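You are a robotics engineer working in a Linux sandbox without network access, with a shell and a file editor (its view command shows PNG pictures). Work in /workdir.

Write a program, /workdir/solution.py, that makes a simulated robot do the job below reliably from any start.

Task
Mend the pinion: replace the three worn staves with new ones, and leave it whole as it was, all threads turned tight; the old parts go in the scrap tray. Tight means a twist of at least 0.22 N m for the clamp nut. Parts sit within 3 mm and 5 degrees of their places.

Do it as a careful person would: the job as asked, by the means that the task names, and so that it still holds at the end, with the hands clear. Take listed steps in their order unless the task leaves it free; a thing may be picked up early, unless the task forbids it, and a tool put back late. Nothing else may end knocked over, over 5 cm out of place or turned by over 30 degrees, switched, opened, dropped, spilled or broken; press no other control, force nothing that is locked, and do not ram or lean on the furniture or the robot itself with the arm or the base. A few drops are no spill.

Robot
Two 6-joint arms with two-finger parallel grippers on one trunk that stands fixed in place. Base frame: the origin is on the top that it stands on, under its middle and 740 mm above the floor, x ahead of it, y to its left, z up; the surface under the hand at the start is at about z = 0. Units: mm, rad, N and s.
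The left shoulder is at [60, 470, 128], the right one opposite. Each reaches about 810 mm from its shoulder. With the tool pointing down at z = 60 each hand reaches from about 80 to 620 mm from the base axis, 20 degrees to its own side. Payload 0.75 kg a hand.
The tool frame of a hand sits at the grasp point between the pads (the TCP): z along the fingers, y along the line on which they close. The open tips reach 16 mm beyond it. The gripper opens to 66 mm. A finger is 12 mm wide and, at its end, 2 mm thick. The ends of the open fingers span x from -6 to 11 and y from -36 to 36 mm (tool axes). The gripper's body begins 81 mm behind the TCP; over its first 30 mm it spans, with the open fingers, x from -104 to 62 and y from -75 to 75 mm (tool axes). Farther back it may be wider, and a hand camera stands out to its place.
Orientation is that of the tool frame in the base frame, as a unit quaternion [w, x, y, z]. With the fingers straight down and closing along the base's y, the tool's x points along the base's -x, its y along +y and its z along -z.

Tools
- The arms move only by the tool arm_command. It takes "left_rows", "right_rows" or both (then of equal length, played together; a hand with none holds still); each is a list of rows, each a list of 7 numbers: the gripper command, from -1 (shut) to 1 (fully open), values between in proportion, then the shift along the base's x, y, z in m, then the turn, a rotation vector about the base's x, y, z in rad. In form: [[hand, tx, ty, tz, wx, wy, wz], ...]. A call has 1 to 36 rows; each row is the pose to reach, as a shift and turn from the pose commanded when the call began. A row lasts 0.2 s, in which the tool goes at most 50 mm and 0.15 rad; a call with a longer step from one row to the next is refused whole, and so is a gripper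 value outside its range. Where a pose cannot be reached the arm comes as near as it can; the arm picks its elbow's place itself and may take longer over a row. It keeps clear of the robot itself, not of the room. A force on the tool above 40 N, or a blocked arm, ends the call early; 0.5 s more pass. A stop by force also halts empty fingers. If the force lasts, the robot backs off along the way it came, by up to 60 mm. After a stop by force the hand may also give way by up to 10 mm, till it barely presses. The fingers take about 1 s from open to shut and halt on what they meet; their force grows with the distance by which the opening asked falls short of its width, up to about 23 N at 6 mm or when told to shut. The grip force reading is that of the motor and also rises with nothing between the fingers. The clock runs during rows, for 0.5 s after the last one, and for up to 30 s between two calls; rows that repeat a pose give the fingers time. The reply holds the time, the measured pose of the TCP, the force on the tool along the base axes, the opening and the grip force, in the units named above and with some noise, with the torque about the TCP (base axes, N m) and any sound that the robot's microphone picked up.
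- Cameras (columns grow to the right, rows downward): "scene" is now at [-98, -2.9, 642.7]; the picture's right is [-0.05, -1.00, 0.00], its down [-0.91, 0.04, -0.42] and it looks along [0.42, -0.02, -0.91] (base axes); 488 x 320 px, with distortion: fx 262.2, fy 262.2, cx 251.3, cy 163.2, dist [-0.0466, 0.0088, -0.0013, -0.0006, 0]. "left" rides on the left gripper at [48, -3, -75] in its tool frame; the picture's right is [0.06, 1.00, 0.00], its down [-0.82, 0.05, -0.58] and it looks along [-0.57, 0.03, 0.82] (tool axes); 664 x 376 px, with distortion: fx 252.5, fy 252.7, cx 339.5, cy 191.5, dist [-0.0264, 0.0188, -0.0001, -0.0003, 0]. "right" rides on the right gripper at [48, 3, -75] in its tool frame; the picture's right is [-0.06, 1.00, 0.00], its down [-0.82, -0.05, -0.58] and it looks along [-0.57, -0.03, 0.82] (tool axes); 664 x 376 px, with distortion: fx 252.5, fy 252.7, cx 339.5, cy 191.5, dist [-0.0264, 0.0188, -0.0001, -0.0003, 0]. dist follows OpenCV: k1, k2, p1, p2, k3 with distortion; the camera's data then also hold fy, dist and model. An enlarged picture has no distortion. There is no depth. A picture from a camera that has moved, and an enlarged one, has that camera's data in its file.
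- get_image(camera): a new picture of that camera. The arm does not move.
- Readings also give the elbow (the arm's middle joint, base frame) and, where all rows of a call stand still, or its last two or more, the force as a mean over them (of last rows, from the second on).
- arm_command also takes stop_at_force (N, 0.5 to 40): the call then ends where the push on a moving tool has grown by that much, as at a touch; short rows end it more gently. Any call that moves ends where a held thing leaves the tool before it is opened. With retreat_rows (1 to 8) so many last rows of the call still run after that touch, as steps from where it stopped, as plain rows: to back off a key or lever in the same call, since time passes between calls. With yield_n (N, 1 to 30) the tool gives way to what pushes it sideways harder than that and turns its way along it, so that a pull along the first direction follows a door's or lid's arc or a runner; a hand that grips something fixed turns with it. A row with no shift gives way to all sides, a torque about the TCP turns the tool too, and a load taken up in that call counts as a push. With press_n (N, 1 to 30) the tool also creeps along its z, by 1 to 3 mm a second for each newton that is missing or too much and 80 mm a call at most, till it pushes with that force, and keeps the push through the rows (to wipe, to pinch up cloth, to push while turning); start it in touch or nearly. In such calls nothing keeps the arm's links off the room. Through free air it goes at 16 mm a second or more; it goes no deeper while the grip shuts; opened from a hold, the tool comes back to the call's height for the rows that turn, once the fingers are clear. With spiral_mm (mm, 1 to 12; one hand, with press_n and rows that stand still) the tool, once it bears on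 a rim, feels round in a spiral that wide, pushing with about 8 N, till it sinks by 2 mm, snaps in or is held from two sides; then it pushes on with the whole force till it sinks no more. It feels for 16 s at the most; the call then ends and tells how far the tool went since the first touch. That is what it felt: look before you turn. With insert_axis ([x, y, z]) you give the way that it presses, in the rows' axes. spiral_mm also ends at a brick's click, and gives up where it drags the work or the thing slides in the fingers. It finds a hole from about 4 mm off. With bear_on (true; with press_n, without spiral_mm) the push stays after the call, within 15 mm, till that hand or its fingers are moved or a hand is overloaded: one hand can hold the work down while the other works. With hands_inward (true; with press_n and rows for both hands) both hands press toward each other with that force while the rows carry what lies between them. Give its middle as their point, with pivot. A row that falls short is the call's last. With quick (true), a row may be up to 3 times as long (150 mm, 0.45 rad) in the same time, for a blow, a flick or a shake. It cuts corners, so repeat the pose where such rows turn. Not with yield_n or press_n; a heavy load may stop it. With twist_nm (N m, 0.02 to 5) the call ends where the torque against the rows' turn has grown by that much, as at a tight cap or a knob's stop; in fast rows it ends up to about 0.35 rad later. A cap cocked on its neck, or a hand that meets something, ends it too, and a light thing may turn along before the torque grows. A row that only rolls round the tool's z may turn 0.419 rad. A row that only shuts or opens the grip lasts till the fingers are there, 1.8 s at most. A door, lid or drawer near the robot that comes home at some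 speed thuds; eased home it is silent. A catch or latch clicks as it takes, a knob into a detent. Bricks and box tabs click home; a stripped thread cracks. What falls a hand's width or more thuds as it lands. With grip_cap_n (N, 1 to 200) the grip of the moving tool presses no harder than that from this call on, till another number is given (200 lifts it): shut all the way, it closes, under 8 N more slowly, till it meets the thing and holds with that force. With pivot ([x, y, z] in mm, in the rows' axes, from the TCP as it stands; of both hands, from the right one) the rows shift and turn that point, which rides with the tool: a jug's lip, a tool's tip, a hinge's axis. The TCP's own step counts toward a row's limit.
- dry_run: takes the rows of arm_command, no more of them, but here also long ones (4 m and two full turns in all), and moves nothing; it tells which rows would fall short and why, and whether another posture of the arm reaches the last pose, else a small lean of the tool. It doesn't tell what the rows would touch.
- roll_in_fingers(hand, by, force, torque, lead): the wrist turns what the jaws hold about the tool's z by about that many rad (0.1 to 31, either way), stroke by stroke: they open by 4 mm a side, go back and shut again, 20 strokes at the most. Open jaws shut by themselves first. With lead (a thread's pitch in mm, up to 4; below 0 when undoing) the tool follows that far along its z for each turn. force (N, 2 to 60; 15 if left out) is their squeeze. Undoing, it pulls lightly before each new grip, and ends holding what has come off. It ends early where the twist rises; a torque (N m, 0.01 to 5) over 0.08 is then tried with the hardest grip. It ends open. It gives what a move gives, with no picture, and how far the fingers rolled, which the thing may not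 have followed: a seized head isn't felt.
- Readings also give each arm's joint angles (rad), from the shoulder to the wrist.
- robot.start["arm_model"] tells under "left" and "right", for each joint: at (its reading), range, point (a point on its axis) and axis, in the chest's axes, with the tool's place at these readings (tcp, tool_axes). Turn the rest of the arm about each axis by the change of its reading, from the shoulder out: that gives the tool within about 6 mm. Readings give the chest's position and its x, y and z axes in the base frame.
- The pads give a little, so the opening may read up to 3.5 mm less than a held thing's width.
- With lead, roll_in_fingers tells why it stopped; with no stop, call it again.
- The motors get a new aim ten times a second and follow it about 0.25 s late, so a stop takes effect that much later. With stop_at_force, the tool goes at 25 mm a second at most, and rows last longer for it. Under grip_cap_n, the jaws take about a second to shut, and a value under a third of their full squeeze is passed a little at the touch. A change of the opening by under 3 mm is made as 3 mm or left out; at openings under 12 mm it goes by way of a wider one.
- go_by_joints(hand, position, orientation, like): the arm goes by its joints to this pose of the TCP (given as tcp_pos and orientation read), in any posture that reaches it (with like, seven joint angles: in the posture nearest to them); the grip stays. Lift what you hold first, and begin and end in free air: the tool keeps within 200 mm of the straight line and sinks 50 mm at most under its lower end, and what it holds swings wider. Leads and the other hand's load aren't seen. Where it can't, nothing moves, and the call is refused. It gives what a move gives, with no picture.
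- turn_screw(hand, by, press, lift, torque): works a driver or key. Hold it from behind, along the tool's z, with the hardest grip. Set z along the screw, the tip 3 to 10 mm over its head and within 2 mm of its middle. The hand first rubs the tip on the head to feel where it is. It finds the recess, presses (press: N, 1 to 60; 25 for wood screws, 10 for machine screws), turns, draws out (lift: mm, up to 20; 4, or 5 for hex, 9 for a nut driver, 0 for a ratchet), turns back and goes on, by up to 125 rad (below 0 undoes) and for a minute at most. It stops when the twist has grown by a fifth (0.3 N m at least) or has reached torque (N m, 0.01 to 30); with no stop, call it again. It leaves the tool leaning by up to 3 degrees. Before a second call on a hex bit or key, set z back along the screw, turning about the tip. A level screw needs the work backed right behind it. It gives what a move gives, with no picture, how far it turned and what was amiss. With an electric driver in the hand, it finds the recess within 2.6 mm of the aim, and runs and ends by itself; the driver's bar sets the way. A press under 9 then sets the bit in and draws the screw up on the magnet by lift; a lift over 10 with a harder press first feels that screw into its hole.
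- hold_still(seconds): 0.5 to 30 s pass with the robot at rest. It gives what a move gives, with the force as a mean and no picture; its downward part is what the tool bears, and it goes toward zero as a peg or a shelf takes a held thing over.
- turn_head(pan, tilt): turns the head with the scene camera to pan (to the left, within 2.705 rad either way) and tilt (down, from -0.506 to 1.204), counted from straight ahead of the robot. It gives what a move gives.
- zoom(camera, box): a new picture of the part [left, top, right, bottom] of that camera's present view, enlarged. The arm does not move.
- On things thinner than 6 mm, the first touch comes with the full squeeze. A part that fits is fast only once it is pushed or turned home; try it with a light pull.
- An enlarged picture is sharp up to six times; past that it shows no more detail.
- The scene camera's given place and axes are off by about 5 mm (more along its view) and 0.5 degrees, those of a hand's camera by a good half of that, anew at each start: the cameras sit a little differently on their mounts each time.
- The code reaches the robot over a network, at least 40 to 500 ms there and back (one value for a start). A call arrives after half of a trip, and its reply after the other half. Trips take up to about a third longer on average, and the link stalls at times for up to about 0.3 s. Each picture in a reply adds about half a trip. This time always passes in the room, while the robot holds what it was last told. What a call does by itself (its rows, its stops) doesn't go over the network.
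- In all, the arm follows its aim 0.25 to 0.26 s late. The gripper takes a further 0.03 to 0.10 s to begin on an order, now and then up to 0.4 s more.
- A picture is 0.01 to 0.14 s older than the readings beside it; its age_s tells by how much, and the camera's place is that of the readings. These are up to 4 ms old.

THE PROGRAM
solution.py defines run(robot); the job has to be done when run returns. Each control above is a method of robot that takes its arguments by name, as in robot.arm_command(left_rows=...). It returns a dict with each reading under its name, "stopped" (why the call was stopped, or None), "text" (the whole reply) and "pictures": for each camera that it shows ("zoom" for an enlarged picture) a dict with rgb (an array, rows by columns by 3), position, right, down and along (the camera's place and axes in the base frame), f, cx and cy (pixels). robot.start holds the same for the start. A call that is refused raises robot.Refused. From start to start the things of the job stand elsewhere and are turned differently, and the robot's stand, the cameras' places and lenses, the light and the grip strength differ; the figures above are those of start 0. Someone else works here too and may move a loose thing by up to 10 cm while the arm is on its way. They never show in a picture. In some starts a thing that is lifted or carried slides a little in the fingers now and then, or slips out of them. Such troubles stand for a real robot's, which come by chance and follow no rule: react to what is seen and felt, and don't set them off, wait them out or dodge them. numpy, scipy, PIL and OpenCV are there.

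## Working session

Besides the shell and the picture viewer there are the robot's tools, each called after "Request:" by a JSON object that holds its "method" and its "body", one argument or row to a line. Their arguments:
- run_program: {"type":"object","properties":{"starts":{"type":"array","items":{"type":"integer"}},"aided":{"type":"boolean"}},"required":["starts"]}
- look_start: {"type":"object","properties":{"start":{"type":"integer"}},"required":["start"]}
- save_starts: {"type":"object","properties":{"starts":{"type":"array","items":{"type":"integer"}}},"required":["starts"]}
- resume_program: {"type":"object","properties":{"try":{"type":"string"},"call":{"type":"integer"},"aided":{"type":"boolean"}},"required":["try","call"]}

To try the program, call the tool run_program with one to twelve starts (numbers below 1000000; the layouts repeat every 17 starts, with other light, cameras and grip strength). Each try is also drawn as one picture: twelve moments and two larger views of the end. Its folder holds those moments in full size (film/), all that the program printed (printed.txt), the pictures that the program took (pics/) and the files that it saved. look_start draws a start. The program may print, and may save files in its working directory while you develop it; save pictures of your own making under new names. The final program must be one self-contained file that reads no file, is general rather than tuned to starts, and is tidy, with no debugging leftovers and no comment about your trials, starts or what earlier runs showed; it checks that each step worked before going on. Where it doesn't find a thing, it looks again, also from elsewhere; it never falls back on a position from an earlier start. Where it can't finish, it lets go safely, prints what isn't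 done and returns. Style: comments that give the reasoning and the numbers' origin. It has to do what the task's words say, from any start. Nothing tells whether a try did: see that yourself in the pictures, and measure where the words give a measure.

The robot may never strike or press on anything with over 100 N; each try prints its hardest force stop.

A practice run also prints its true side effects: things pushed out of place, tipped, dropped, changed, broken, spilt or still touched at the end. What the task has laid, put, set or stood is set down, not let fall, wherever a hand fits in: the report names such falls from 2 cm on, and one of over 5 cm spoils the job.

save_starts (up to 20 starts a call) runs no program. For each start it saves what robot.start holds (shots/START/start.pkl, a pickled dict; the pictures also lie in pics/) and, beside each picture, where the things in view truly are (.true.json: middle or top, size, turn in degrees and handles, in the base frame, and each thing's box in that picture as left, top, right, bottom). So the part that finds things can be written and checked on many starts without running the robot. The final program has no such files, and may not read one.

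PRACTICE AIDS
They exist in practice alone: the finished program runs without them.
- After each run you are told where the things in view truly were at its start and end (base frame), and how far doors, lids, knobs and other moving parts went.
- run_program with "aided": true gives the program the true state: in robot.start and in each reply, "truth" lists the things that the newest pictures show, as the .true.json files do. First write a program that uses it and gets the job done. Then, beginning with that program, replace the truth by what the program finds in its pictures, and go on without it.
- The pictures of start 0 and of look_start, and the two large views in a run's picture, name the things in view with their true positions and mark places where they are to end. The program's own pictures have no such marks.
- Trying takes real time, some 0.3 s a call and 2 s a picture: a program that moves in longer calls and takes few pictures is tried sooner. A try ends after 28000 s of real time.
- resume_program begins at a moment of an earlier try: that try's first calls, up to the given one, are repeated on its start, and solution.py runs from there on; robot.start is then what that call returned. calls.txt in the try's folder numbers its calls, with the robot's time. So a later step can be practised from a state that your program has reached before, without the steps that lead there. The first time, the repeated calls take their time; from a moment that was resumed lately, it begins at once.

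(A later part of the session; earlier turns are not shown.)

```bash
cd /workdir; cat dev/src/00_head.py dev/src/10_view.py
```

```text
"""Mend the lantern pinion: nut off, top disc off, three worn staves out, three new ones in, disc and nut back.

Units are mm and rad, in the base frame. The arms read their pose some degrees wrong and stick in their joints, so
each arm is first calibrated against the top disc's holes, and each fit is made from a close look with a hand camera.
"""
import copy

import cv2
import numpy as np
from scipy import ndimage
from scipy.optimize import least_squares
from scipy.spatial import ConvexHull
from scipy.spatial.transform import Rotation

X, Y, Z = np.eye(3)
DOWN = np.diag([-1.0, 1.0, -1.0])       # the tool's axes with the fingers straight down


class Trouble(Exception):
    """A step that could not be made to work; its text says what isn't done."""


def unit(v):
    v = np.asarray(v, float)
    return v / np.maximum(np.linalg.norm(v, axis=-1, keepdims=True), 1e-12)


def turn(rotvec):
    return Rotation.from_rotvec(rotvec).as_matrix()


def rotvec(matrix):
    return Rotation.from_matrix(matrix).as_rotvec()


def heading(angle):
    return np.array([np.cos(angle), np.sin(angle), 0.0])


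def bearing(v):
    return np.arctan2(v[1], v[0])


def wrap(angle, period=2 * np.pi):
    return (angle + period / 2) % period - period / 2


def at_height(point, z):
    return np.array([point[0], point[1], z], float)


def gap(a, b):
    """Distance between two points, seen from above."""
    return np.hypot(a[0] - b[0], a[1] - b[1])


def hand_axes(side, lean=0.0):
    """Tool axes with the camera's side (tool x) toward the bearing `side`, the wrist leaning that way by `lean`."""
    return turn(Z * (side + np.pi)) @ turn(-Y * lean) @ DOWN


def upright(axis):
    """The least rotation that turns `axis` into the vertical."""
    cross = np.cross(unit(axis), Z)
    return turn(unit(cross) * np.arctan2(np.linalg.norm(cross), unit(axis)[2]))


# ---------------------------------------------------------------------------------------------------------------
# Pictures, and fitting outlines to them

RED = np.array([1.0, 0.0, 0.0])         # wood against iron, holes and fingers differs most in red
PALE = np.array([0.0, 0.6, 0.4])        # pale wood against brown wood differs most in green and blue
ANY = np.zeros(3)                       # for edges whose colours depend on the light or on what lies behind
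ORIGIN, LEVEL = np.zeros(3), np.eye(3)


class View:
    """A picture with its camera's place `eye` and axes `rot` (columns: right, down, along)."""

    def __init__(self, picture):
        self.rgb = picture['rgb'].astype(np.float32)
        self.soft = cv2.GaussianBlur(self.rgb, (0, 0), 0.8) + 8    # the 8 keeps grain in the dark from counting
        self.eye = np.array(picture['position'], float)
        self.rot = Rotation.from_matrix(np.array([picture[k] for k in ('right', 'down', 'along')]).T).as_matrix()
        self.focal = np.array([picture['f'], picture.get('fy', picture['f'])], float)
        self.centre = np.array([picture['cx'], picture['cy']], float)
        self.dist = np.array(picture.get('dist', np.zeros(5)), float)
        self.clear = np.ones(self.rgb.shape[:2], np.float32)       # 0 where something known is in the way
        self.clear[:3] = self.clear[-3:] = self.clear[:, :3] = self.clear[:, -3:] = 0

    def placed(self, eye, rot):
        view = copy.copy(self)
        view.eye, view.rot = eye, rot
        return view

    def pixels(self, points):
        p = (np.asarray(points, float) - self.eye) @ self.rot
        depth = np.maximum(p[..., 2], 1e-3)
        x, y = p[..., 0] / depth, p[..., 1] / depth
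        k1, k2, p1, p2, k3 = self.dist
        r = np.minimum(x * x + y * y, 4.0)      # the lens formula only holds within the picture
        g = 1 + k1 * r + k2 * r * r + k3 * r ** 3
        bent = [x * g + 2 * p1 * x * y + p2 * (r + 2 * x * x), y * g + p1 * (r + 2 * y * y) + 2 * p2 * x * y]
        return np.stack(bent, -1) * self.focal + self.centre

    def ray(self, pixel):
        lens = np.array([[self.focal[0], 0, self.centre[0]], [0, self.focal[1], self.centre[1]], [0, 0, 1]])
        x, y = cv2.undistortPoints(np.array([[pixel]], float), lens, self.dist)[0, 0]
        return unit(self.rot @ [x, y, 1.0])

    def on_level(self, pixel, z):
        ray = self.ray(pixel)
        return self.eye + ray * (z - self.eye[2]) / ray[2]

    def scale(self, point):
        """Pixels to the mm at that point."""
        return self.focal[0] / ((point - self.eye) @ self.rot[:, 2])

    def hide(self, points, margin=0.0):
        """Mark the convex body with these corners, grown by `margin` pixels, as in the way."""
        hull = cv2.convexHull(np.clip(self.pixels(points), -2e4, 2e4).astype(np.int32))
        cv2.fillConvexPoly(self.clear, hull, 0)
        if margin >= 1:
            cv2.polylines(self.clear, [hull], True, 0, int(2 * margin))

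    def colours(self, points):
        """The colours at those of the points that are in sight."""
        uv = self.pixels(points)
        return sample(self.soft, uv)[sample(self.clear, uv) > 0.5]


def sample(image, uv):
    """Bilinear look-up at the pixels uv[..., (column, row)]."""
    rows, columns = image.shape[:2]
    u, v = np.clip(uv[..., 0], 0, columns - 1.001), np.clip(uv[..., 1], 0, rows - 1.001)
    i, j = v.astype(int), u.astype(int)
    a, b = v - i, u - j
    if image.ndim == 3:
        a, b = a[..., None], b[..., None]
    return (1 - a) * ((1 - b) * image[i, j] + b * image[i, j + 1]) + \
        a * ((1 - b) * image[i + 1, j] + b * image[i + 1, j + 1])


# An outline is an array with a row for each edge point: its place, the edge's direction, the direction across the
# edge, and the colour that fades in that direction (zero where any change of colour is to count).

def outline(points, along, across, colour):
    points = np.asarray(points, float)
    parts = [np.broadcast_to(part, points.shape) for part in (points, along, across, colour)]
    return np.stack(parts, 1)


def line_edge(a, b, across, colour, count):
    a, b = np.array(a, float), np.array(b, float)
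    return outline(a + (b - a) * ((np.arange(count) + 0.5) / count)[:, None], unit(b - a), across, colour)


def arc_edge(centre, radius, colour, count, middle=0.0, span=2 * np.pi):
    """A level arc about the bearing `middle`; the colour fades outward."""
    angle = middle + span * ((np.arange(count) + 0.5) / count - 0.5)
    out = np.stack([np.cos(angle), np.sin(angle), 0 * angle], 1)
    return outline(np.array(centre, float) + radius * out, np.cross(Z, out), out, colour)


def side_edges(foot, radius, low, high, eye, colour, count):
    """The two lines that bound an upright cylinder as seen from `eye`."""
    toward, spread = bearing(eye - foot), np.arccos(min(radius / max(gap(eye, foot), 1e-6), 1.0))
    outs = heading(toward + spread), heading(toward - spread)
    return np.vstack([line_edge(at_height(foot + radius * o, low), at_height(foot + radius * o, high), o, colour, count)
                      for o in outs])


def behind_posts(points, eye, posts):
    """Which points are hidden from `eye` by upright cylinders (foot, radius, low, high)."""
    hidden = np.zeros(len(points), bool)
    ray = eye - points
    flat = np.maximum(np.sum(ray[:, :2] ** 2, 1), 1e-9)
    for foot, radius, low, high in posts:
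        nearest = np.sum((foot - points)[:, :2] * ray[:, :2], 1) / flat
        miss = np.sum((points + nearest[:, None] * ray - foot)[:, :2] ** 2, 1)
        half = np.sqrt(np.maximum(radius ** 2 - miss, 0) / flat)
        first, last = np.maximum(nearest - half, 0), np.minimum(nearest + half, 1)
        heights = points[:, 2:] + ray[:, 2:] * np.stack([first, last], 1)
        hidden |= (last > first) & (heights.max(1) > low) & (heights.min(1) < high)
    return hidden


class Solid:
    """A convex body given by its corners, with an edge point for every 1.5 mm."""

    def __init__(self, corners):
        hull = ConvexHull(corners)
        self.planes, edges, faces = np.unique(hull.equations.round(6), axis=0), [], []
        for i, neighbours in enumerate(hull.neighbors):
            for j in neighbours[neighbours > i]:
                a, b = hull.points[np.intersect1d(hull.simplices[i], hull.simplices[j])]
                normals = hull.equations[[i, j], :3]
                if normals[0] @ normals[1] < 0.999:
                    edges.append(line_edge(a, b, normals.sum(0), ANY, int(np.ceil(np.linalg.norm(b - a) / 1.5))))
                    faces += [normals] * len(edges[-1])
        self.edges, self.faces = np.vstack(edges), np.array(faces)

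    def shown(self, eye):
        """Its silhouette and those creases that face the eye."""
        facing = np.sum(self.faces * (eye - self.edges[:, :1]), 2) > 0
        sharp = np.sum(self.faces[:, 0] * self.faces[:, 1], 1) < 0.85
        return self.edges[facing.any(1) & (sharp | ~facing.all(1))]

    def hides(self, points, eye):
        height = points @ self.planes[:, :3].T + self.planes[:, 3] + 0.2      # 0.2 spares its own edges
        rate = (eye - points) @ self.planes[:, :3].T + 1e-9
        crossing = -height / rate
        return np.where(rate < 0, crossing, 0).max(1).clip(0) < np.where(rate > 0, crossing, 1).min(1)


def in_picture(view, edges):
    """The pixels of an outline, and the unit steps across it."""
    uv = view.pixels(edges[:, 0])
    along = view.pixels(edges[:, 0] + 0.05 * edges[:, 1]) - uv
    across = unit(np.stack([along[:, 1], -along[:, 0]], 1))
    facing = np.sum((view.pixels(edges[:, 0] + 0.05 * edges[:, 2]) - uv) * across, 1)
    return uv, across * np.where(facing < 0, -1, 1)[:, None]


def contrast(inner, outer, level, colour):
    """How much the colour changes from inner to outer, as a share of `level`."""
    change = (inner - outer) / level
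    return np.where(np.any(colour != 0, -1), np.sum(change * colour, -1), np.sqrt(np.mean(change ** 2, -1)))


def nearest_edges(view, uv, across, colour, reach):
    """For each point, how far across the outline the picture's edge lies, and how strong it is."""
    steps = np.arange(-reach - 1.5, reach + 1.6, 0.5)
    strip = sample(view.soft, uv[:, None] + steps[:, None] * across[:, None])
    slope = contrast(strip[:, :-2], strip[:, 2:], strip.mean(1, keepdims=True), colour[:, None])
    steps = steps[1:-1]
    k = np.argmax((slope * np.exp(-0.5 * (steps / reach) ** 2))[:, 1:-1], 1) + 1
    before, peak, after = (slope[np.arange(len(k)), k + i] for i in (-1, 0, 1))
    between = np.clip(0.5 * (before - after) / np.minimum(before - 2 * peak + after, -1e-9), -1, 1)
    return steps[k] + 0.5 * between, np.where(np.abs(between) < 1, peak, 0)


class Fit:
    """The pose (`pos`, `rot`) of a thing, fitted so that its outline lies on the edges in one or more views.

    shape(eye) gives the outline in the thing's own frame as seen from `eye`, and which of its points are hidden.
    `doubt` is how far the first guess may be off (three shifts, three turns), and `reach` how far edges are sought.
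    Afterwards `share` is the part of the outline in sight that found its edge, `count` the number of those points,
    and `spread` what is left of the doubt.
    """

    def __init__(self, views, shape, pos, rot, doubt, reach=2.0, start=None):
        doubt = np.array(doubt, float)
        self.pos, self.rot = (pos, rot) if start is None else start
        for stage in (1.0, 0.6, 0.35, 0.2, 0.0, 0.0):
            rows, offsets, found, widths = map(np.concatenate, zip(*(
                self.measure(view, shape, max(2.0, stage * reach * view.scale(self.pos))) for view in views)))
            rows = rows * doubt
            away = np.r_[self.pos - pos, rotvec(self.rot @ rot.T)] / doubt
            step = np.zeros(6)
            for narrow in (2, 3, 4, 6):     # ever less weight for edges that belong to something else
                # Edges are good to 0.15 px, but neighbours err alike, so each is counted as 0.5 px.
                weights = found / (1 + ((offsets - rows @ step) * narrow / widths) ** 2) ** 2 / 0.5 ** 2
                normal = (rows.T * weights) @ rows + np.eye(6)
                step = np.linalg.solve(normal, (rows.T * weights) @ offsets - away)
            self.pos, self.rot = self.pos + (step * doubt)[:3], turn((step * doubt)[3:]) @ self.rot
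        self.count = int(np.sum(found & (np.abs(offsets - rows @ step) < 0.9)))
        self.share = self.count / max(len(found), 1)
        self.cover = np.linalg.inv(normal) * np.outer(doubt, doubt)
        self.spread = np.sqrt(np.diag(self.cover))

    def measure(self, view, shape, reach):
        edges = posed(view, shape, self.pos, self.rot)
        edges = edges[sample(view.clear, view.pixels(edges[:, 0])) > 0.5]
        uv, across = in_picture(view, edges)
        offsets, strength = nearest_edges(view, uv, across, edges[:, 3], reach)
        by_shift = np.stack([np.sum((view.pixels(edges[:, 0] + 0.01 * a) - uv) * across, 1) / 0.01
                             for a in (X, Y, Z)], 1)
        rows = np.hstack([by_shift, np.cross(edges[:, 0] - self.pos, by_shift)])
        return rows, offsets, strength > 0.02, np.full(len(uv), reach)


def posed(view, shape, pos, rot):
    """The unhidden part of a shape's outline, in the view's frame."""
    edges, hidden = shape(rot.T @ (view.eye - pos))
    edges = edges[~hidden].copy()
    edges[:, :3] = edges[:, :3] @ rot.T
    edges[:, 0] += pos
    return edges


def edge_maps(view, colour, slack):
    """For 16 directions, how well an edge across which `colour` fades that way shows within `slack` pixels."""
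    logs = np.log(view.soft)
    by_u, by_v = (cv2.Sobel(logs, -1, *order, scale=-1 / 4) for order in ((1, 0), (0, 1)))
    if colour.any():
        by_u, by_v = by_u @ colour.astype(np.float32), by_v @ colour.astype(np.float32)
    slopes = [np.float32(np.cos(a)) * by_u + np.float32(np.sin(a)) * by_v for a in np.arange(16) * np.pi / 8]
    if not colour.any():
        slopes = [np.sqrt(np.mean(slope ** 2, 2)) for slope in slopes[:8]] * 2
    spot = cv2.getStructuringElement(cv2.MORPH_ELLIPSE, (2 * int(slack) + 1,) * 2)
    # Capped, so that a few very sharp edges can't outvote many faint ones.
    maps = [np.clip(slopes[i] - 1.5 * np.abs(slopes[i - 4]), 0, 0.12) * view.clear for i in range(16)]
    return np.array([cv2.GaussianBlur(cv2.dilate(m, spot), (0, 0), slack / 2) for m in maps])


def locate(view, shape, pos, rot, doubt, reach, angles=(0.0,), across=(X, Y)):
    """The best Fit of a shape that lies within `reach` mm of `pos`, turned about the vertical by one of `angles`."""
    step = max(1.5, reach / 16)
    steps = np.arange(-int(reach / step), int(reach / step) + 1) * step
    shifts = steps[:, None, None] * across[0] + steps[:, None] * across[1]
    maps, scores = {}, []
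    for angle in angles:
        edges = posed(view, shape, pos, turn(angle * Z) @ rot)
        edges = edges[::1 + len(edges) // 150]
        way = np.round(bearing(in_picture(view, edges)[1].T) * 8 / np.pi).astype(int) % 16
        uv = np.clip(view.pixels(edges[:, 0] + shifts[:, :, None]) + 0.5, 0, np.array(view.clear.shape[::-1]) - 1)
        uv, score = uv.astype(int), 0
        for colour in set(map(tuple, edges[:, 3])):
            if colour not in maps:
                maps[colour] = edge_maps(view, np.array(colour), max(1.0, 0.7 * step * view.scale(pos)))
            own = np.all(edges[:, 3] == colour, 1)
            score = score + maps[colour][way[own], uv[:, :, own, 1], uv[:, :, own, 0]].sum(2) / len(edges)
        scores.append(score)
    scores = np.array(scores)
    peaks = sorted(map(tuple, np.argwhere(scores == ndimage.maximum_filter(scores, 3))), key=lambda p: -scores[p])
    return max((Fit([view], shape, pos + shifts[i, j], turn(angles[k] * Z) @ rot, doubt, 1.5 * step)
                for k, i, j in peaks[:6]), key=lambda fit: fit.count)


class Plan:
    """A view redrawn as a map of the level `z` around `middle`, `half` mm each way, `step` mm to the cell."""

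    def __init__(self, view, middle, half, z, step=2.0):
        self.step = step
        x, y = (middle[i] + np.arange(-half[i], half[i] + step / 2, step) for i in (0, 1))
        self.points = np.stack(np.broadcast_arrays(x[:, None], y, float(z)), -1)
        uv = view.pixels(self.points)
        self.known = sample(view.clear, uv) > 0.5
        self.logs = np.log(sample(view.soft, uv)).astype(np.float32)

    def unlike_wood(self):
        """0 for the bench, rising to 1 for what is grey or green. Red over green doesn't change in a shadow."""
        redness = self.logs[..., 0] - self.logs[..., 1]
        wood = np.percentile(redness[self.known], 65)       # most of any view is bench, and that is the reddest
        return np.clip((wood - redness - 0.05) / 0.25, 0, 1)

    def leave_out(self, point, radius):
        self.known &= np.linalg.norm((self.points - point)[..., :2], axis=-1) > radius

    def match(self, feature, stamp, size, angles, count=1):
        """The best places for a stamp, as (score, place, angle).

        stamp(x, y) is above 0 on the thing and below 0 around it; the score is the feature's mean on it less 1.5
        times that around it, so that a corner of something larger scores low. Unknown cells count a little against.
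        """
        cells = np.arange(-int(size / self.step), int(size / self.step) + 1) * self.step
        known = self.known.astype(np.float32)
        scores = []
        for angle in angles:
            c, s = np.cos(angle), np.sin(angle)
            pattern = stamp(c * cells[:, None] + s * cells, c * cells - s * cells[:, None])
            means = []
            for part, unknown in ((pattern > 0, 0.0), (pattern < 0, 0.6)):
                kernel = (part / part.sum()).astype(np.float32)
                total, share = (cv2.filter2D(image, -1, kernel, borderType=cv2.BORDER_CONSTANT)
                                for image in (feature.astype(np.float32) * known, known))
                means.append((total + 0.1 * unknown) / (share + 0.1))
            scores.append(means[0] - 1.5 * means[1])
        best, which = np.max(scores, 0), np.argmax(scores, 0)
        peaks = np.argwhere(best == ndimage.maximum_filter(best, int(size / self.step)))
        peaks = sorted(map(tuple, peaks), key=lambda cell: -best[cell])[:count]
        return [(best[cell], self.points[cell], angles[which[cell]]) for cell in peaks]


def block(length, width, border):
    """The stamp of an oblong thing."""
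    def stamp(x, y):
        outside = np.maximum(np.abs(x) - length / 2, np.abs(y) - width / 2)
        return (outside < 0) * 1.0 - ((outside > 2) & (outside < border))
    return stamp
```

```bash
cd /workdir; cat dev/src/20_parts.py dev/src/30_arm.py dev/src/35_calib.py
```

```text
# ---------------------------------------------------------------------------------------------------------------
# The parts. Sizes were measured in enlarged pictures; heights named _Z are above the bench.

RING = 50.0                             # the eight staves stand on this radius
STAVE_L, STAVE_R, TENON_L, TENON_R = 96.0, 10.0, 10.0, 6.0
SEAT_Z, FOOT_Z, DISC_Z = 38.0, 28.0, 114.0          # the lower disc's face; a stave's lower tip; the top disc's underside
DISC_R, DISC_THICK, HOLE_R = 68.5, 15.0, 6.5        # a disc's wooden face, within its iron band
HUB_R, HUB_TOP, SQUARE = 20.0, 38.0, 22.6           # the top disc's hub, from the disc's underside, and its hole
NUT_Z, STUD_Z = 152.0, 164.0            # the nut's base when it is home; the tip of the thread
PITCH = 1.5
RACK, RACK_FOOT_Z, RACK_PITCH = (180.0, 80.0), 6.0, 60.0
TRAY, TRAY_RIM_Z, TRAY_FLOOR_Z = (170.0, 130.0), 35.0, 4.0


def hole_place(k):
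    return RING * heading(k * np.pi / 4)


def disc_shape(eye):
    """The top disc about the middle of its underside: its rim, and the seven holes that show (none does at 0)."""
    face = DISC_THICK * Z
    edges = np.vstack([arc_edge(face, DISC_R, RED, 120)] +
                      [arc_edge(face + hole_place(k), HOLE_R, -RED, 20) for k in range(1, 8)])
    return edges, behind_posts(edges[:, 0], eye, [(ORIGIN, HUB_R + 1, 0, HUB_TOP + 12)])


def bare_disc_shape(eye):
    """The same without the nut, when the square hole in its hub shows as well."""
    edges, hidden = disc_shape(eye)
    sides = [line_edge(HUB_TOP * Z + SQUARE / 2 * (out - along), HUB_TOP * Z + SQUARE / 2 * (out + along), out, -RED, 14)
             for out, along in ((X, Y), (-X, Y), (Y, X), (-Y, X))]
    return np.vstack([edges] + sides), np.r_[hidden, np.zeros(4 * 14, bool)]


def holes_stamp(x, y):
    angle = wrap(np.arctan2(y, x), np.pi / 4)
    away = np.hypot(np.hypot(x, y) * np.cos(angle) - RING, np.hypot(x, y) * np.sin(angle))
    return (away < HOLE_R - 1) * 1.0 - ((away > HOLE_R + 3) & (away < 16))


WING = [(7.5, 12.5), (18, 25), (23, 25), (27, 21.5), (27, 12), (17, 3), (7.5, 3)]      # radius and height
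NUT = [Solid([r * heading(a) + z * Z for r, z in ((16.7, 0), (16.7, 3), (9.3, 12)) for a in np.arange(24) * np.pi / 12]),
       *(Solid([(s * r, y, z) for r, z in WING for y in (-2.3, 2.3)]) for s in (-1, 1))]


def nut_shape(eye):
    """The wing nut about the middle of its base, wings along x."""
    edges = np.vstack([solid.shown(eye) for solid in NUT] + [arc_edge(12 * Z, 5.8, ANY, 30)])
    return edges, np.any([solid.hides(edges[:, 0], eye) for solid in NUT], 0)


def stave_posts(foot):
    return [(foot, STAVE_R, foot[2] + TENON_L, foot[2] + STAVE_L - TENON_L), (foot, TENON_R, foot[2], foot[2] + STAVE_L)]


def stave_edges(foot, eye, colour):
    """An upright stave's outline, without the middle of its sides, which wear has narrowed on the old ones."""
    low, high, toward = foot[2] + TENON_L, foot[2] + STAVE_L - TENON_L, bearing(eye - foot)
    return np.vstack([side_edges(foot, STAVE_R, low, low + 20, eye, colour, 8),
                      side_edges(foot, STAVE_R, high - 20, high, eye, colour, 10),
                      arc_edge(at_height(foot, low), STAVE_R - 0.2, colour, 14, toward, 2.8),
                      arc_edge(at_height(foot, high), STAVE_R - 0.2, ANY, 14, toward, 2.8),
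                      arc_edge(at_height(foot, high), STAVE_R - 0.2, colour, 14, toward + np.pi, 2.8),
                      arc_edge(at_height(foot, foot[2] + STAVE_L), 4.0, ANY, 16)])


def in_shadow_of(posts, edges, eye):
    """Which edge points the posts hide; they are taken a little thin so as to spare their own edges."""
    return behind_posts(edges[:, 0], eye, [(foot, r - 0.6, low + 0.3, high - 0.3) for foot, r, low, high in posts])


def stave_shape(colour):
    """One stave about its lower tip."""
    def shape(eye):
        edges = stave_edges(ORIGIN, eye, colour)
        return edges, in_shadow_of(stave_posts(ORIGIN), edges, eye)
    return shape


def cage_posts(filled):
    """The opened pinion's staves and arbor about its foot."""
    arbor = [(ORIGIN, 14.0, 0.0, 150.0), (ORIGIN, 5.0, 0.0, STUD_Z)]
    return arbor + [post for k in filled for post in stave_posts(hole_place(k) + FOOT_Z * Z)]


def cage_shape(filled):
    """The opened pinion about its foot: the lower disc's rim, the staves in the holes `filled`, the other holes."""
    def shape(eye):
        edges = np.vstack([arc_edge(SEAT_Z * Z, DISC_R, RED, 160)] +
                          [stave_edges(hole_place(k) + FOOT_Z * Z, eye, ANY) if k in filled else
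                           arc_edge(hole_place(k) + SEAT_Z * Z, HOLE_R - 0.1, -RED, 40) for k in range(8)])
        return edges, in_shadow_of(cage_posts(filled), edges, eye)
    return shape


# ---------------------------------------------------------------------------------------------------------------
# The arms

JOINTS = [0, 1, 3, 4, 5, 6]             # the third of the seven readings belongs to no joint
# Each joint sticks within about this angle of its aim (measured by reversing it in small steps).
STICK = np.array([6, 9, 9, 6, 4, 6]) * 1e-3
# A fading shiver, in multiples of STICK, lets each joint slip to the middle of that band: the hand then comes to
# rest within 0.5 mm of the same place from any side, instead of 5 mm.
SHIVER = [2.4, -2.4, 2.1, -1.9, 1.7, -1.5, 1.3, -1.1, 0.9, -0.7, 0.0]
WIDEST = 66.0                           # the fingers' full opening
PAD_X, TIP_Z = 3.5, 16.0                # the pads' middle lies beside the roll axis; the tips lie beyond the TCP


def finger_outline(width):
    """The fingertips' edges in the tool frame, as measured in the hand cameras' pictures."""
    edges = []
    for s in (-1, 1):
        y = s * width / 2
        edges += [line_edge([7, y, TIP_Z], [1, y, TIP_Z], s * Y, RED, 10),
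                  line_edge([-1.6, y, 13], [-7.8, y, -24], s * Y, RED, 16),
                  line_edge([9.4, y + s * 2.9, 13], [13.8, y + s * 20.8, -16], -s * Y - Z, RED, 16)]
    edges = np.vstack(edges)
    return edges, np.zeros(len(edges), bool)


def finger_corners(width, s):
    """One finger as two convex bodies in the tool frame: its blade, and the carrier behind that."""
    blade = [(9, 0, 16), (-1, 0, 16), (9, 2, 16), (-1, 2, 16), (19, 0, -50), (-13, 0, -50), (19, 42, -50),
             (-13, 42, -50)]
    carrier = [(x, y, z) for x in (-13, 25) for y in (0, 36) for z in (-26, -70)]
    return [np.array(body, float) * [1, s, 1] + [0, s * width / 2, 0] for body in (blade, carrier)]


class Arm:
    """One arm, steered by its joints. `pos` and `rot` are the TCP's pose as calibrated; `aim` is what was asked."""

    def __init__(self, robot, side):
        self.robot, self.side = robot, side
        start = robot.start
        model = start['arm_model'][side]
        self.chest = np.array(start['chest position'])
        self.rest, self.points, self.limits = (np.array(model[k], float)[JOINTS] for k in ('at', 'point', 'range'))
        self.axes = unit(np.array(model['axis'])[JOINTS])
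        self.rest_pos = np.array(model['tcp'])
        self.rest_rot = Rotation.from_matrix(np.array(model['tool_axes']).T).as_matrix()
        self.shoulder = self.chest + self.points[1]
        self.zeros, self.shift = np.zeros(6), np.zeros(3)       # the joints' and the base's errors
        self.sag = np.zeros(6)                                  # how far the joints hang behind their aim at rest
        self.opening = WIDEST
        self.read(start)
        self.aim, self.astray = self.joints.copy(), True
        camera = View(start['pictures'][side])
        self.lens = camera
        self.eye, self.eye_rot = self.rot.T @ (camera.eye - self.pos), self.rot.T @ camera.rot

    # Kinematics

    def chain(self, joints):
        """The TCP's place and axes at these joint angles, and its Jacobian."""
        rot, pos, points, axes = np.eye(3), self.chest, [], []
        turns = turn(self.axes * (joints - self.rest)[:, None])
        for point, axis, own in zip(self.points, self.axes, turns):
            points.append(pos + rot @ point)
            axes.append(rot @ axis)
            pos, rot = pos + rot @ (point - own @ point), rot @ own
        tcp, axes = pos + rot @ self.rest_pos, np.array(axes)
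        return tcp, rot @ self.rest_rot, np.vstack([np.cross(axes, tcp - np.array(points)).T, axes.T])

    def pose(self, joints):
        pos, rot, _ = self.chain(joints + self.zeros)
        return pos + self.shift, rot

    def solve(self, pos, rot, near=None, spare=0.0):
        """The joint readings for that pose, elbow up; None if it is out of reach or within `spare` of a limit."""
        if near is None:
            swing = bearing(pos - self.shoulder) - bearing(self.points[4] - self.points[1])
            near = np.array([self.rest[0] + wrap(swing) * self.axes[0, 2], 0.2, 1.3, 0.0, 1.5, 0.0])
            left = rot @ self.pose(near)[1].T
            near[5] = bearing(left[:, 0]) * self.chain(near)[2][5, 5]
        joints = near.copy()
        for _ in range(40):
            now, axes, jacobian = self.chain(joints + self.zeros)
            error = np.r_[pos - self.shift - now, rotvec(rot @ axes.T)]
            step = np.linalg.lstsq(jacobian, error, rcond=None)[0]
            joints += step * min(1.0, 0.3 / max(np.abs(step).max(), 1e-12))
            if np.abs(step).max() < 1e-5:
                joints[5] = wrap(joints[5])
                # The elbow is kept 0.3 rad from straight, where the arm would lose its hold on the distance.
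                low, high = self.limits[:, 0] + [0, 0, 0.27, 0, 0, 0] + spare, self.limits[:, 1] - spare
                return joints if np.all((low < joints) & (joints < high)) else None
        return None

    def reaches(self, pos, rot):
        return self.solve(pos, rot, spare=0.06) is not None

    # Moving

    def read(self, reply):
        """Take a reply's readings. The angles come rounded to 0.1 degree, so the TCP's place refines them."""
        joints = np.array(reply[self.side + '_joint angles'])[JOINTS]
        tcp, _, jacobian = self.chain(joints)
        lever = jacobian[:3]
        trust = np.eye(3) * (0.15 / 6e-4) ** 2      # the place's noise over the angles' noise
        self.joints = joints + lever.T @ np.linalg.solve(lever @ lever.T + trust, reply[self.side + '_tcp_pos'] - tcp)
        self.pos, self.rot = self.pose(self.joints)
        self.width = reply[self.side + '_width']
        self.torque = np.array(reply[self.side + '_wrist_torque'])
        self.reply = reply

    def play(self, aims):
        """Send the joints through these aims, one a row. False if the robot cut that short."""
        grip = 2 * self.opening / WIDEST - 1
        for first in range(0, len(aims), 36):
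            part = aims[first:first + 36]
            pos, rot, _ = self.chain(self.aim)
            rows, twist = [], np.zeros(3)
            for aim in part:
                there, axes, _ = self.chain(aim)
                short = rotvec(axes @ rot.T)        # past a half turn the vector must go on growing, not flip
                twist = min((short, short - 2 * np.pi * unit(short)), key=lambda v: np.linalg.norm(v - twist))
                rows.append([float(v) for v in (grip, *((there - pos) / 1000), *twist)])
            self.read(self.robot.arm_command(**{self.side + '_rows': rows}))
            self.aim = part[-1]
            if self.reply['stopped']:
                # The robot has then set an aim of its own, which is only roughly known until the next `jump`.
                self.aim = self.joints + (0 if 'measured' in self.reply['stopped'] else self.sag)
                self.astray = True
                return False
        return True

    def jump(self, pos, rot):
        """Let the robot itself bring the hand to a pose in free air; afterwards its aim is known exactly."""
        aim = self.solve(pos, rot) + self.sag
        there, axes, _ = self.chain(aim)
        quaternion = np.roll(Rotation.from_matrix(axes).as_quat(), 1)
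        self.read(self.robot.go_by_joints(hand=self.side, position=there.tolist(), orientation=quaternion.tolist(),
                                          like=np.insert(aim, 2, 0.0).tolist()))
        self.aim, self.astray = aim, False

    def shiver(self, joints):
        return [joints + self.sag + STICK * size for size in SHIVER]

    def target(self):
        """The pose in which the arm would come to rest with nothing in its way."""
        return self.pose(self.aim - self.sag)

    def glide(self, pos, rot, step=20.0, calm=False, pivot=np.zeros(3)):
        """Move the point `pivot` (tool frame) in a straight line, `step` mm a row; with calm, shiver at the end."""
        pos0, rot0 = self.target()
        twist = rotvec(rot @ rot0.T)
        a, b = pos0 + rot0 @ pivot, pos + rot @ pivot
        length = max(np.linalg.norm(b - a), np.linalg.norm(pos - pos0))
        count = int(np.ceil(max(length / step, np.linalg.norm(twist) / min(0.1, step / 100), 1e-6)))
        joints, aims = self.aim - self.sag, []
        for share in np.arange(1, count + 1) / count:
            axes = turn(twist * share) @ rot0
            before, joints = joints, self.solve(a + (b - a) * share - axes @ pivot, axes, joints)
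            if joints is None or np.abs(joints - before).max() > 1.0:
                raise Trouble(f'the {self.side} arm cannot reach {np.round(pos)}')
            # Each moving joint is led by its sticking angle, so that the hand keeps to the line.
            aims.append(joints + self.sag + 0.8 * STICK * np.tanh((joints - before) / 1e-3))
        return self.play(aims + (self.shiver(joints) if calm else aims[-1:] * 2 + [joints + self.sag]))

    def swing(self, *poses):
        """Go through poses in free air by the joints, which also finds the way round for the wrist."""
        joints, aims = self.aim - self.sag, []
        for pos, rot in poses:
            goal = self.solve(pos, rot)
            if goal is None:
                raise Trouble(f'the {self.side} arm cannot reach {np.round(pos)}')
            way = [self.pose(joints + (goal - joints) * s) for s in np.linspace(0, 1, 13)]
            rows = max(max(np.linalg.norm(b[0] - a[0]) / 35, np.linalg.norm(rotvec(b[1] @ a[1].T)) / 0.13)
                       for a, b in zip(way, way[1:]))
            count = int(np.ceil(12 * rows + 1e-6))
            aims += [joints + (goal - joints) * (i + 1) / count + self.sag for i in range(count)]
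            joints = goal
        return self.play(aims + aims[-1:])

    def place(self, pos, rot, within=0.6, step=10.0, point=np.zeros(3), tries=6):
        """Bring the hand to rest in free air with `point` (tool frame) that near its place; learns the sag."""
        for attempt in range(tries):
            self.glide(pos, rot, step, calm=True)
            # Later rounds learn only in part, since what is left then is mostly chance.
            self.sag += (self.aim - self.joints - self.sag) * (1.0 if attempt == 0 else 0.6)
            miss = self.pos + self.rot @ point - pos - rot @ point
            if np.linalg.norm(miss * [1, 1, 0.6]) < within:
                return True
        return False

    def lift(self, by, step=10.0):
        pos, rot = self.target()
        return self.glide(pos + by * Z, rot, step)

    def roll(self, by):
        """Turn the hand about its own axis, anticlockwise as seen from above."""
        count = int(np.ceil(abs(by) / 0.3 + 1e-6))
        step = np.eye(6)[5] * by / count * np.sign(self.chain(self.aim)[2][5, 5])
        return self.play([self.aim + step * min(i + 1, count) for i in range(count + 1)])

    def lag(self):
        """How far the hand is held off its target; each mm stands for about 2.5 N."""
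        return self.pos - self.target()[0]

    def touch(self, most):
        """Sink by up to `most` mm until something bears the hand, then take the weight off again."""
        free = self.lag()[2]
        for _ in range(int(most / 2.5)):
            self.lift(-2.5, 1.25)
            if self.lag()[2] - free > 4.0:      # more than the joints' sticking can account for
                self.lift(self.lag()[2] - 1.0, 2.0)
                return True
        return False

    def fingers(self, opening, calm=False):
        """Open or shut the fingers in place; 0 grips with the full force."""
        self.opening = opening
        rows = 3 + int(abs(opening - self.width) / 12)      # they close some 13 mm a row, and begin late
        return self.play([self.aim] * rows + (self.shiver(self.aim - self.sag) if calm else []))

    # Looking

    def look(self, around=None, zoom=2.5):
        """A picture from the hand's camera, enlarged about a point if one is given, with the fingers masked."""
        eye, rot = self.pos + self.rot @ self.eye, self.rot @ self.eye_rot
        if around is None:
            picture = self.robot.get_image(camera=self.side)['pictures'][self.side]
        else:
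            box = zoom_box(self.lens.placed(eye, rot), around, zoom)
            picture = self.robot.zoom(camera=self.side, box=box)['pictures']['zoom']
        view = View(picture).placed(eye, rot)
        for s in (-1, 1):
            for body in finger_corners(self.width, s):
                view.hide(self.pos + body @ self.rot.T, view.focal[0] / 80)
        return view

    def find_fingers(self):
        """Find where the camera truly sits on the hand (up to 7 mm from its given place) from the fingertips."""
        def shape(eye):
            return finger_outline(self.width)
        lens = self.lens.placed(self.eye, self.eye_rot)
        reply = self.robot.zoom(camera=self.side, box=zoom_box(lens, np.array([0, 0, 10.0]), 1.7))
        view = View(reply['pictures']['zoom']).placed(self.eye, self.eye_rot)
        fit = max((locate(view, shape, self.eye_rot[:, 2] * depth, LEVEL, [4, 4, 4] + [0.003] * 3, 12,
                          across=self.eye_rot.T) for depth in (-5, 0, 5)), key=lambda fit: fit.count)
        if fit.share < 0.7:
            return False
        self.eye, self.eye_rot = fit.rot.T @ (self.eye - fit.pos), fit.rot.T @ self.eye_rot
        return True


def zoom_box(view, point, zoom):
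    size = np.array(view.rgb.shape[1::-1])
    half = np.round(size / zoom / 2)
    middle = np.clip(np.round(view.pixels(point)), half, size - half)
    return [int(v) for v in (*(middle - half), *(middle + half))]


def calibrate(arm, sightings, pos, rot):
    """Solve the arm's errors from sightings (joint readings, where the disc then seemed to be in the tool frame).

    The disc truly has the pose (pos, rot). Unknown are the joints' zeros, a shift of the base that takes up the
    scene camera's error, and what is left of the hand camera's. Returns the largest miss that remains, in mm.
    """
    # How large each of these errors runs: the wrist's joints are the worst, as the robot's description says.
    usual = np.r_[0.02, 0.01, 0.012, 0.04, 0.04, 0.04, 5, 5, 0.7, [0.4] * 3, [0.004] * 3]
    noise = np.r_[[0.35] * 3, [0.003] * 3]

    def misses(errors):
        out = []
        for joints, seen_pos, seen_rot in sightings:
            tcp, axes, _ = arm.chain(joints + errors[:6])
            mount = turn(errors[12:])
            there = tcp + errors[6:9] + axes @ (errors[9:12] + mount @ seen_pos)
            out.append(np.r_[there - pos, rotvec(axes @ mount @ seen_rot @ rot.T)])
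        return np.array(out)

    solved = least_squares(lambda e: np.r_[(misses(e * usual) / noise).ravel(), e], np.zeros(15)).x * usual
    arm.zeros, arm.shift = solved[:6], solved[6:9]
    arm.read(arm.reply)
    return solved, misses(solved)
```

```bash
cd /workdir; cat dev/debug.py dev/build.py dev/vw.py dev/x1.py dev/t1.py
```

```text
# ---- development only ----
import pickle, traceback, base64
np.set_printoptions(linewidth=220, suppress=True, precision=2)
TXT = []; VIEWS = []; CLOCK = [0, 0]
def say(*a): TXT.append(f'[{CLOCK[0]} {CLOCK[1]:.0f}s] ' + ' '.join(f'{x:.2f}' if isinstance(x, (float, np.floating)) else str(x) for x in a))
def keep(tag, view, **extra):
    ok, png = cv2.imencode('.png', view.rgb.astype(np.uint8))
    VIEWS.append(dict(tag=tag, call=CLOCK[0], png=png, eye=view.eye, rot=view.rot, focal=view.focal, centre=view.centre, dist=view.dist,
                      clear=np.packbits(view.clear > .5), **extra))
def dump():
    pickle.dump(VIEWS, open('views.pkl', 'wb')); open('say.txt', 'w').write('\n'.join(TXT) + '\n')
class Spy:
    def __init__(s, robot): s._r = robot; s.start = robot.start; s.Refused = robot.Refused; s.truth = robot.start.get('truth')
    def __getattr__(s, name):
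        if name.startswith('_'): raise AttributeError(name)
        def call(**k):
            r = getattr(s._r, name)(**k); CLOCK[0] += 1; CLOCK[1] = r.get('clock', CLOCK[1])
            if 'truth' in r: s.truth = r['truth']
            if r.get('stopped'): say('STOPPED', name, r['stopped'])
            odd = [l for l in r['text'].split('\n') if not any(l.startswith(p) for p in ('clock', 'left_', 'right_', 'chest', 'head', 'left joints', 'right joints', 'taken')) and 'it has an f' not in l]
            if odd: say('TEXT', name, odd)
            return r
        return call
def truth(robot, name): return [t for t in robot.truth if t['name'] == name]
def tell(tag, a):
    p, R = a.target()
    say(tag, a.side[0], 'pos', a.pos, 'defl', a.pos - p, np.degrees(rotvec(a.rot @ R.T)), 'w', a.width, 'f', np.array(a.reply[a.side + '_force']), 't', a.torque, 'j7', a.joints[5])
def scene_zoom(robot, point, zoom=5, tag='scene'):
    v = View(robot.get_image(camera='scene')['pictures']['scene']) if not hasattr(scene_zoom, 'v') else scene_zoom.v
    scene_zoom.v = v
    z = View(robot.zoom(camera='scene', box=zoom_box(v, point, zoom))['pictures']['zoom']); keep(tag, z); return z
def state_save(name, obj):
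    class P(pickle.Pickler):
        def persistent_id(s, o): return 'robot' if isinstance(o, Spy) else ('cls:' + o.__name__ if isinstance(o, type) and globals().get(o.__name__) is o and o.__module__ == View.__module__ else None)
        def reducer_override(s, o):
            if type(o).__module__ == View.__module__ and not isinstance(o, (type, Spy)) and hasattr(o, '__dict__') and not callable(o):
                return (object.__new__, (type(o),), o.__dict__)
            return NotImplemented
    P(open(f'state_{name}_{CLOCK[0]}.pkl', 'wb')).dump(obj); say('CHECKPOINT', name)
def state_load(robot, path):
    class U(pickle.Unpickler):
        def persistent_load(s, i): return robot if i == 'robot' else globals()[i[4:]]
    import io, zlib
    return U(io.BytesIO(zlib.decompress(base64.b64decode(STATE)))).load()
"""build.py [experiment.py [state.pkl]] -> solution.py"""
import sys, glob, base64, zlib
src = ''.join(open(f).read() for f in sorted(glob.glob('/workdir/dev/src/*.py')))
open('/workdir/dev/sol.py', 'w').write(src)
if len(sys.argv) > 1:
    src += open('/workdir/dev/debug.py').read()
    if len(sys.argv) > 2:
        src += f'\nSTATE = {base64.b64encode(zlib.compress(open(sys.argv[2], "rb").read()))!r}\nCLOCK[0] = {int(sys.argv[2][:-4].split("_")[-1])}\n'
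    else: src += '\nSTATE = None\n'
    src += open(sys.argv[1]).read()
    src += '''
def run(robot):
    try: main(Spy(robot))
    except Exception: say(traceback.format_exc()); print(traceback.format_exc()[-700:])
    finally: dump()
'''
compile(src, 'solution.py', 'exec')
open('/workdir/solution.py', 'w').write(src)
import sys, glob, pickle
sys.path.insert(0, '/workdir/dev')
from sol import *
np.set_printoptions(linewidth=200, suppress=True, precision=2)
def last(k=-1): return sorted(glob.glob('/workdir/runs/*'))[k]
def views(run=None):
    out = []
    for d in pickle.load(open((run or last()) + '/views.pkl', 'rb')):
        rgb = cv2.imdecode(d['png'], 1)
        v = View(dict(rgb=rgb, position=d['eye'], right=d['rot'][:, 0], down=d['rot'][:, 1], along=d['rot'][:, 2], f=d['focal'][0], fy=d['focal'][1], cx=d['centre'][0], cy=d['centre'][1], dist=d['dist']))
        v.clear = np.unpackbits(d['clear'])[:rgb.shape[0] * rgb.shape[1]].reshape(rgb.shape[:2]).astype(np.float32)
        v.tag = d['tag']; v.d = d; out.append(v)
    return out
def show(v, pts=None, scale=1, gamma=.8, mask=True, col=(0, 255, 0), label=True):
    im = (255 * (v.rgb / 255) ** gamma).astype(np.uint8)
    if mask:
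        e = cv2.morphologyEx((v.clear > .5).astype(np.uint8), cv2.MORPH_GRADIENT, np.ones((2, 2))) > 0; im[e] = (0, 160, 255)
    im = cv2.resize(im, None, fx=scale, fy=scale, interpolation=cv2.INTER_CUBIC if scale > 1 else cv2.INTER_AREA)
    if pts is not None:
        if pts.ndim == 3: pts = pts[:, 0]
        for u in v.pixels(pts):
            if np.all(np.abs(u) < 5000): cv2.circle(im, tuple(int(((x + .5) * scale - .5) * 16) for x in u), 12, col, -1, cv2.LINE_AA, 4)
    if label and hasattr(v, 'tag'): cv2.putText(im, f"{v.tag} {v.d['call']}", (4, 14), 0, .5, (255, 255, 255), 1, cv2.LINE_AA)
    return im
def sheet(ims, cols=2, out='/workdir/pics/m.png'):
    H = max(i.shape[0] for i in ims); W = max(i.shape[1] for i in ims); rows = -(-len(ims) // cols)
    M = np.zeros((rows * H, min(cols, len(ims)) * W, 3), np.uint8)
    for k, i in enumerate(ims): M[k // cols * H:k // cols * H + i.shape[0], k % cols * W:k % cols * W + i.shape[1]] = i
    cv2.imwrite(out, M[..., ::-1])
if __name__ == '__main__':
    # vw.py run cols scale tagprefix...
    run = last() if sys.argv[1] == '-' else sys.argv[1]
    V = [v for v in views(run) if len(sys.argv) < 5 or any(v.tag.startswith(t) or str(v.d['call']) == t for t in sys.argv[4:])]
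    sheet([show(v, v.d.get('pts'), float(sys.argv[3])) for v in V], int(sys.argv[2])); print([(v.tag, v.d['call']) for v in V])
def main(robot):
    A = {s: Arm(robot, s) for s in ('left', 'right')}
    C = at_height(truth(robot, 'top disc')[0]['centre'], 0)
    face = C + [0, 0, 129]
    def parkpose(a):
        p = np.array([290, np.sign(a.shoulder[1]) * 400, 320.]); return p, hand_axes(bearing(a.shoulder - p))
    for a in A.values():
        p, R = parkpose(a)
        a.read(robot.go_by_joints(hand=a.side, position=list(p), orientation=list(np.roll(Rotation.from_matrix(R).as_quat(), 1))))
        a.aim = a.solve(p, R); a.place(p, R, 3); say('sag', a.sag * 1000)
        e0 = a.eye.copy(); say(a.find_fingers(), a.eye - e0)
    robot.turn_head(pan=0, tilt=1.05)
    for a in A.values():
        home = bearing(a.shoulder - C); S = []
        for i, (d, lean, z) in enumerate([(0, 0, 225), (1.3, 0, 210), (-1.3, 0, 210), (0, .4, 205)]):
            R = hand_axes(home + d, lean); p = at_height(C + heading(home + d) * (35 + 120 * lean), z)
            a.swing((p, R)); a.place(p, R, 5, tries=1)
            v = a.look(); pos, sc = seek(v, disc_shape, face, np.eye(3), 30 if i == 0 else 5)
            f = Fit([v], disc_shape, pos, np.eye(3), [10, 10, 10, .1, .1, .1], 4)
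            keep(f'cal{i}', v, pts=posed(v, disc_shape, f.pos, f.rot))
            say(a.side, i, sc, f.pos - face, np.degrees(rotvec(f.rot)), f.share, f.count, 'sag', a.sag * 1000)
            S.append((a.joints, a.rot.T @ (f.pos - a.pos), a.rot.T @ f.rot))
            e, m = calibrate(a, S, face, np.eye(3))
        say('errors', np.degrees(e[:6]), e[6:12], np.degrees(e[12:]), '\n', m * [1, 1, 1, 57, 57, 57])
        a.eye, a.eye_rot = e[9:12] + turn(e[12:]) @ a.eye, turn(e[12:]) @ a.eye_rot
        if a.side == 'left':
            for i, (side, lean, r, z) in enumerate([(np.pi / 2, 0, 45, 200), (np.pi / 4, .3, 70, 190), (np.pi * .75, .7, 60, 200), (np.pi / 2, .9, 60, 200)]):
                R = hand_axes(side, lean); p = at_height(C + heading(side) * r, z)
                a.swing((p, R)); a.place(p, R, 1); tell('at', a)
                v = a.look(); f = Fit([v], disc_shape, face, np.eye(3), [10, 10, 10, .1, .1, .1], 3)
                say('check', f.pos - face, np.degrees(rotvec(f.rot)), f.share, f.count)
                keep(f'nut{i}', a.look(C + [0, 0, 160], 4))
        a.swing((at_height(a.pos, 260), a.rot), parkpose(a)) if a.reaches(at_height(a.pos, 260), a.rot) else a.swing(parkpose(a))
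    scene_zoom(robot, C + [0, 0, 155], 6)
    state_save('cal', (A, C))
from vw import *
import json, time
def things(n):
    f = glob.glob(f'/workdir/shots/{n}/pics/*scene.true.json')[0]; d = json.load(open(f)); return d if isinstance(d, list) else d.get('things', d)
ims = []
for n in range(34):
    st = pickle.load(open(f'/workdir/shots/{n}/start.pkl', 'rb')); v = View(st['pictures']['scene']); T = {t['name']: t for t in things(n)}
    c = lambda k: np.array(T[k].get('centre', T[k].get('middle')))[:2] if k in T else np.zeros(2)
    t0 = time.time()
    P = Plan(v, [280, 0], [260, 400], 129)
    red = P.logs[..., 0]; dark = np.clip((ndimage.grey_closing(red, 11) - red) / .3, 0, 1)
    cand = P.match(dark, holes_stamp, 68, np.radians(np.arange(0, 45, 5)), 3)
    C = at_height(cand[0][1], 0)
    out = f'{n} ' + ' '.join(f'{s:.2f}:{np.linalg.norm(p[:2] - c("top disc")):.0f}' for s, p, a in cand)
    for name, size, z in (('stave rack', RACK, 10), ('scrap tray', TRAY, 28)):
        P = Plan(v, [320, 0], [360, 480], z, 3.0)
        f = P.unlike_wood(); P.leave_out(C, 95); P.leave_out(ORIGIN, 70); P.leave_out([60, 470, 0], 100); P.leave_out([60, -470, 0], 100)
        cand = P.match(f, block(*size, 22), 135, np.radians(np.arange(0, 180, 5)), 3)
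        out += f' | {name[6:]} ' + ' '.join(f'{s:.2f}:{np.linalg.norm(p[:2] - c(name)):.0f}' for s, p, a in cand) + f' yaw {np.degrees(wrap(cand[0][2] - np.radians(T[name]["yaw"]), np.pi)):.0f}' if name in T else ' | none'
    print(out, f'{time.time() - t0:.1f}s')
    ims.append(np.dstack([(f * P.known * 255).astype(np.uint8)[::-1, ::-1]] * 3))
sheet(ims, 6)
```

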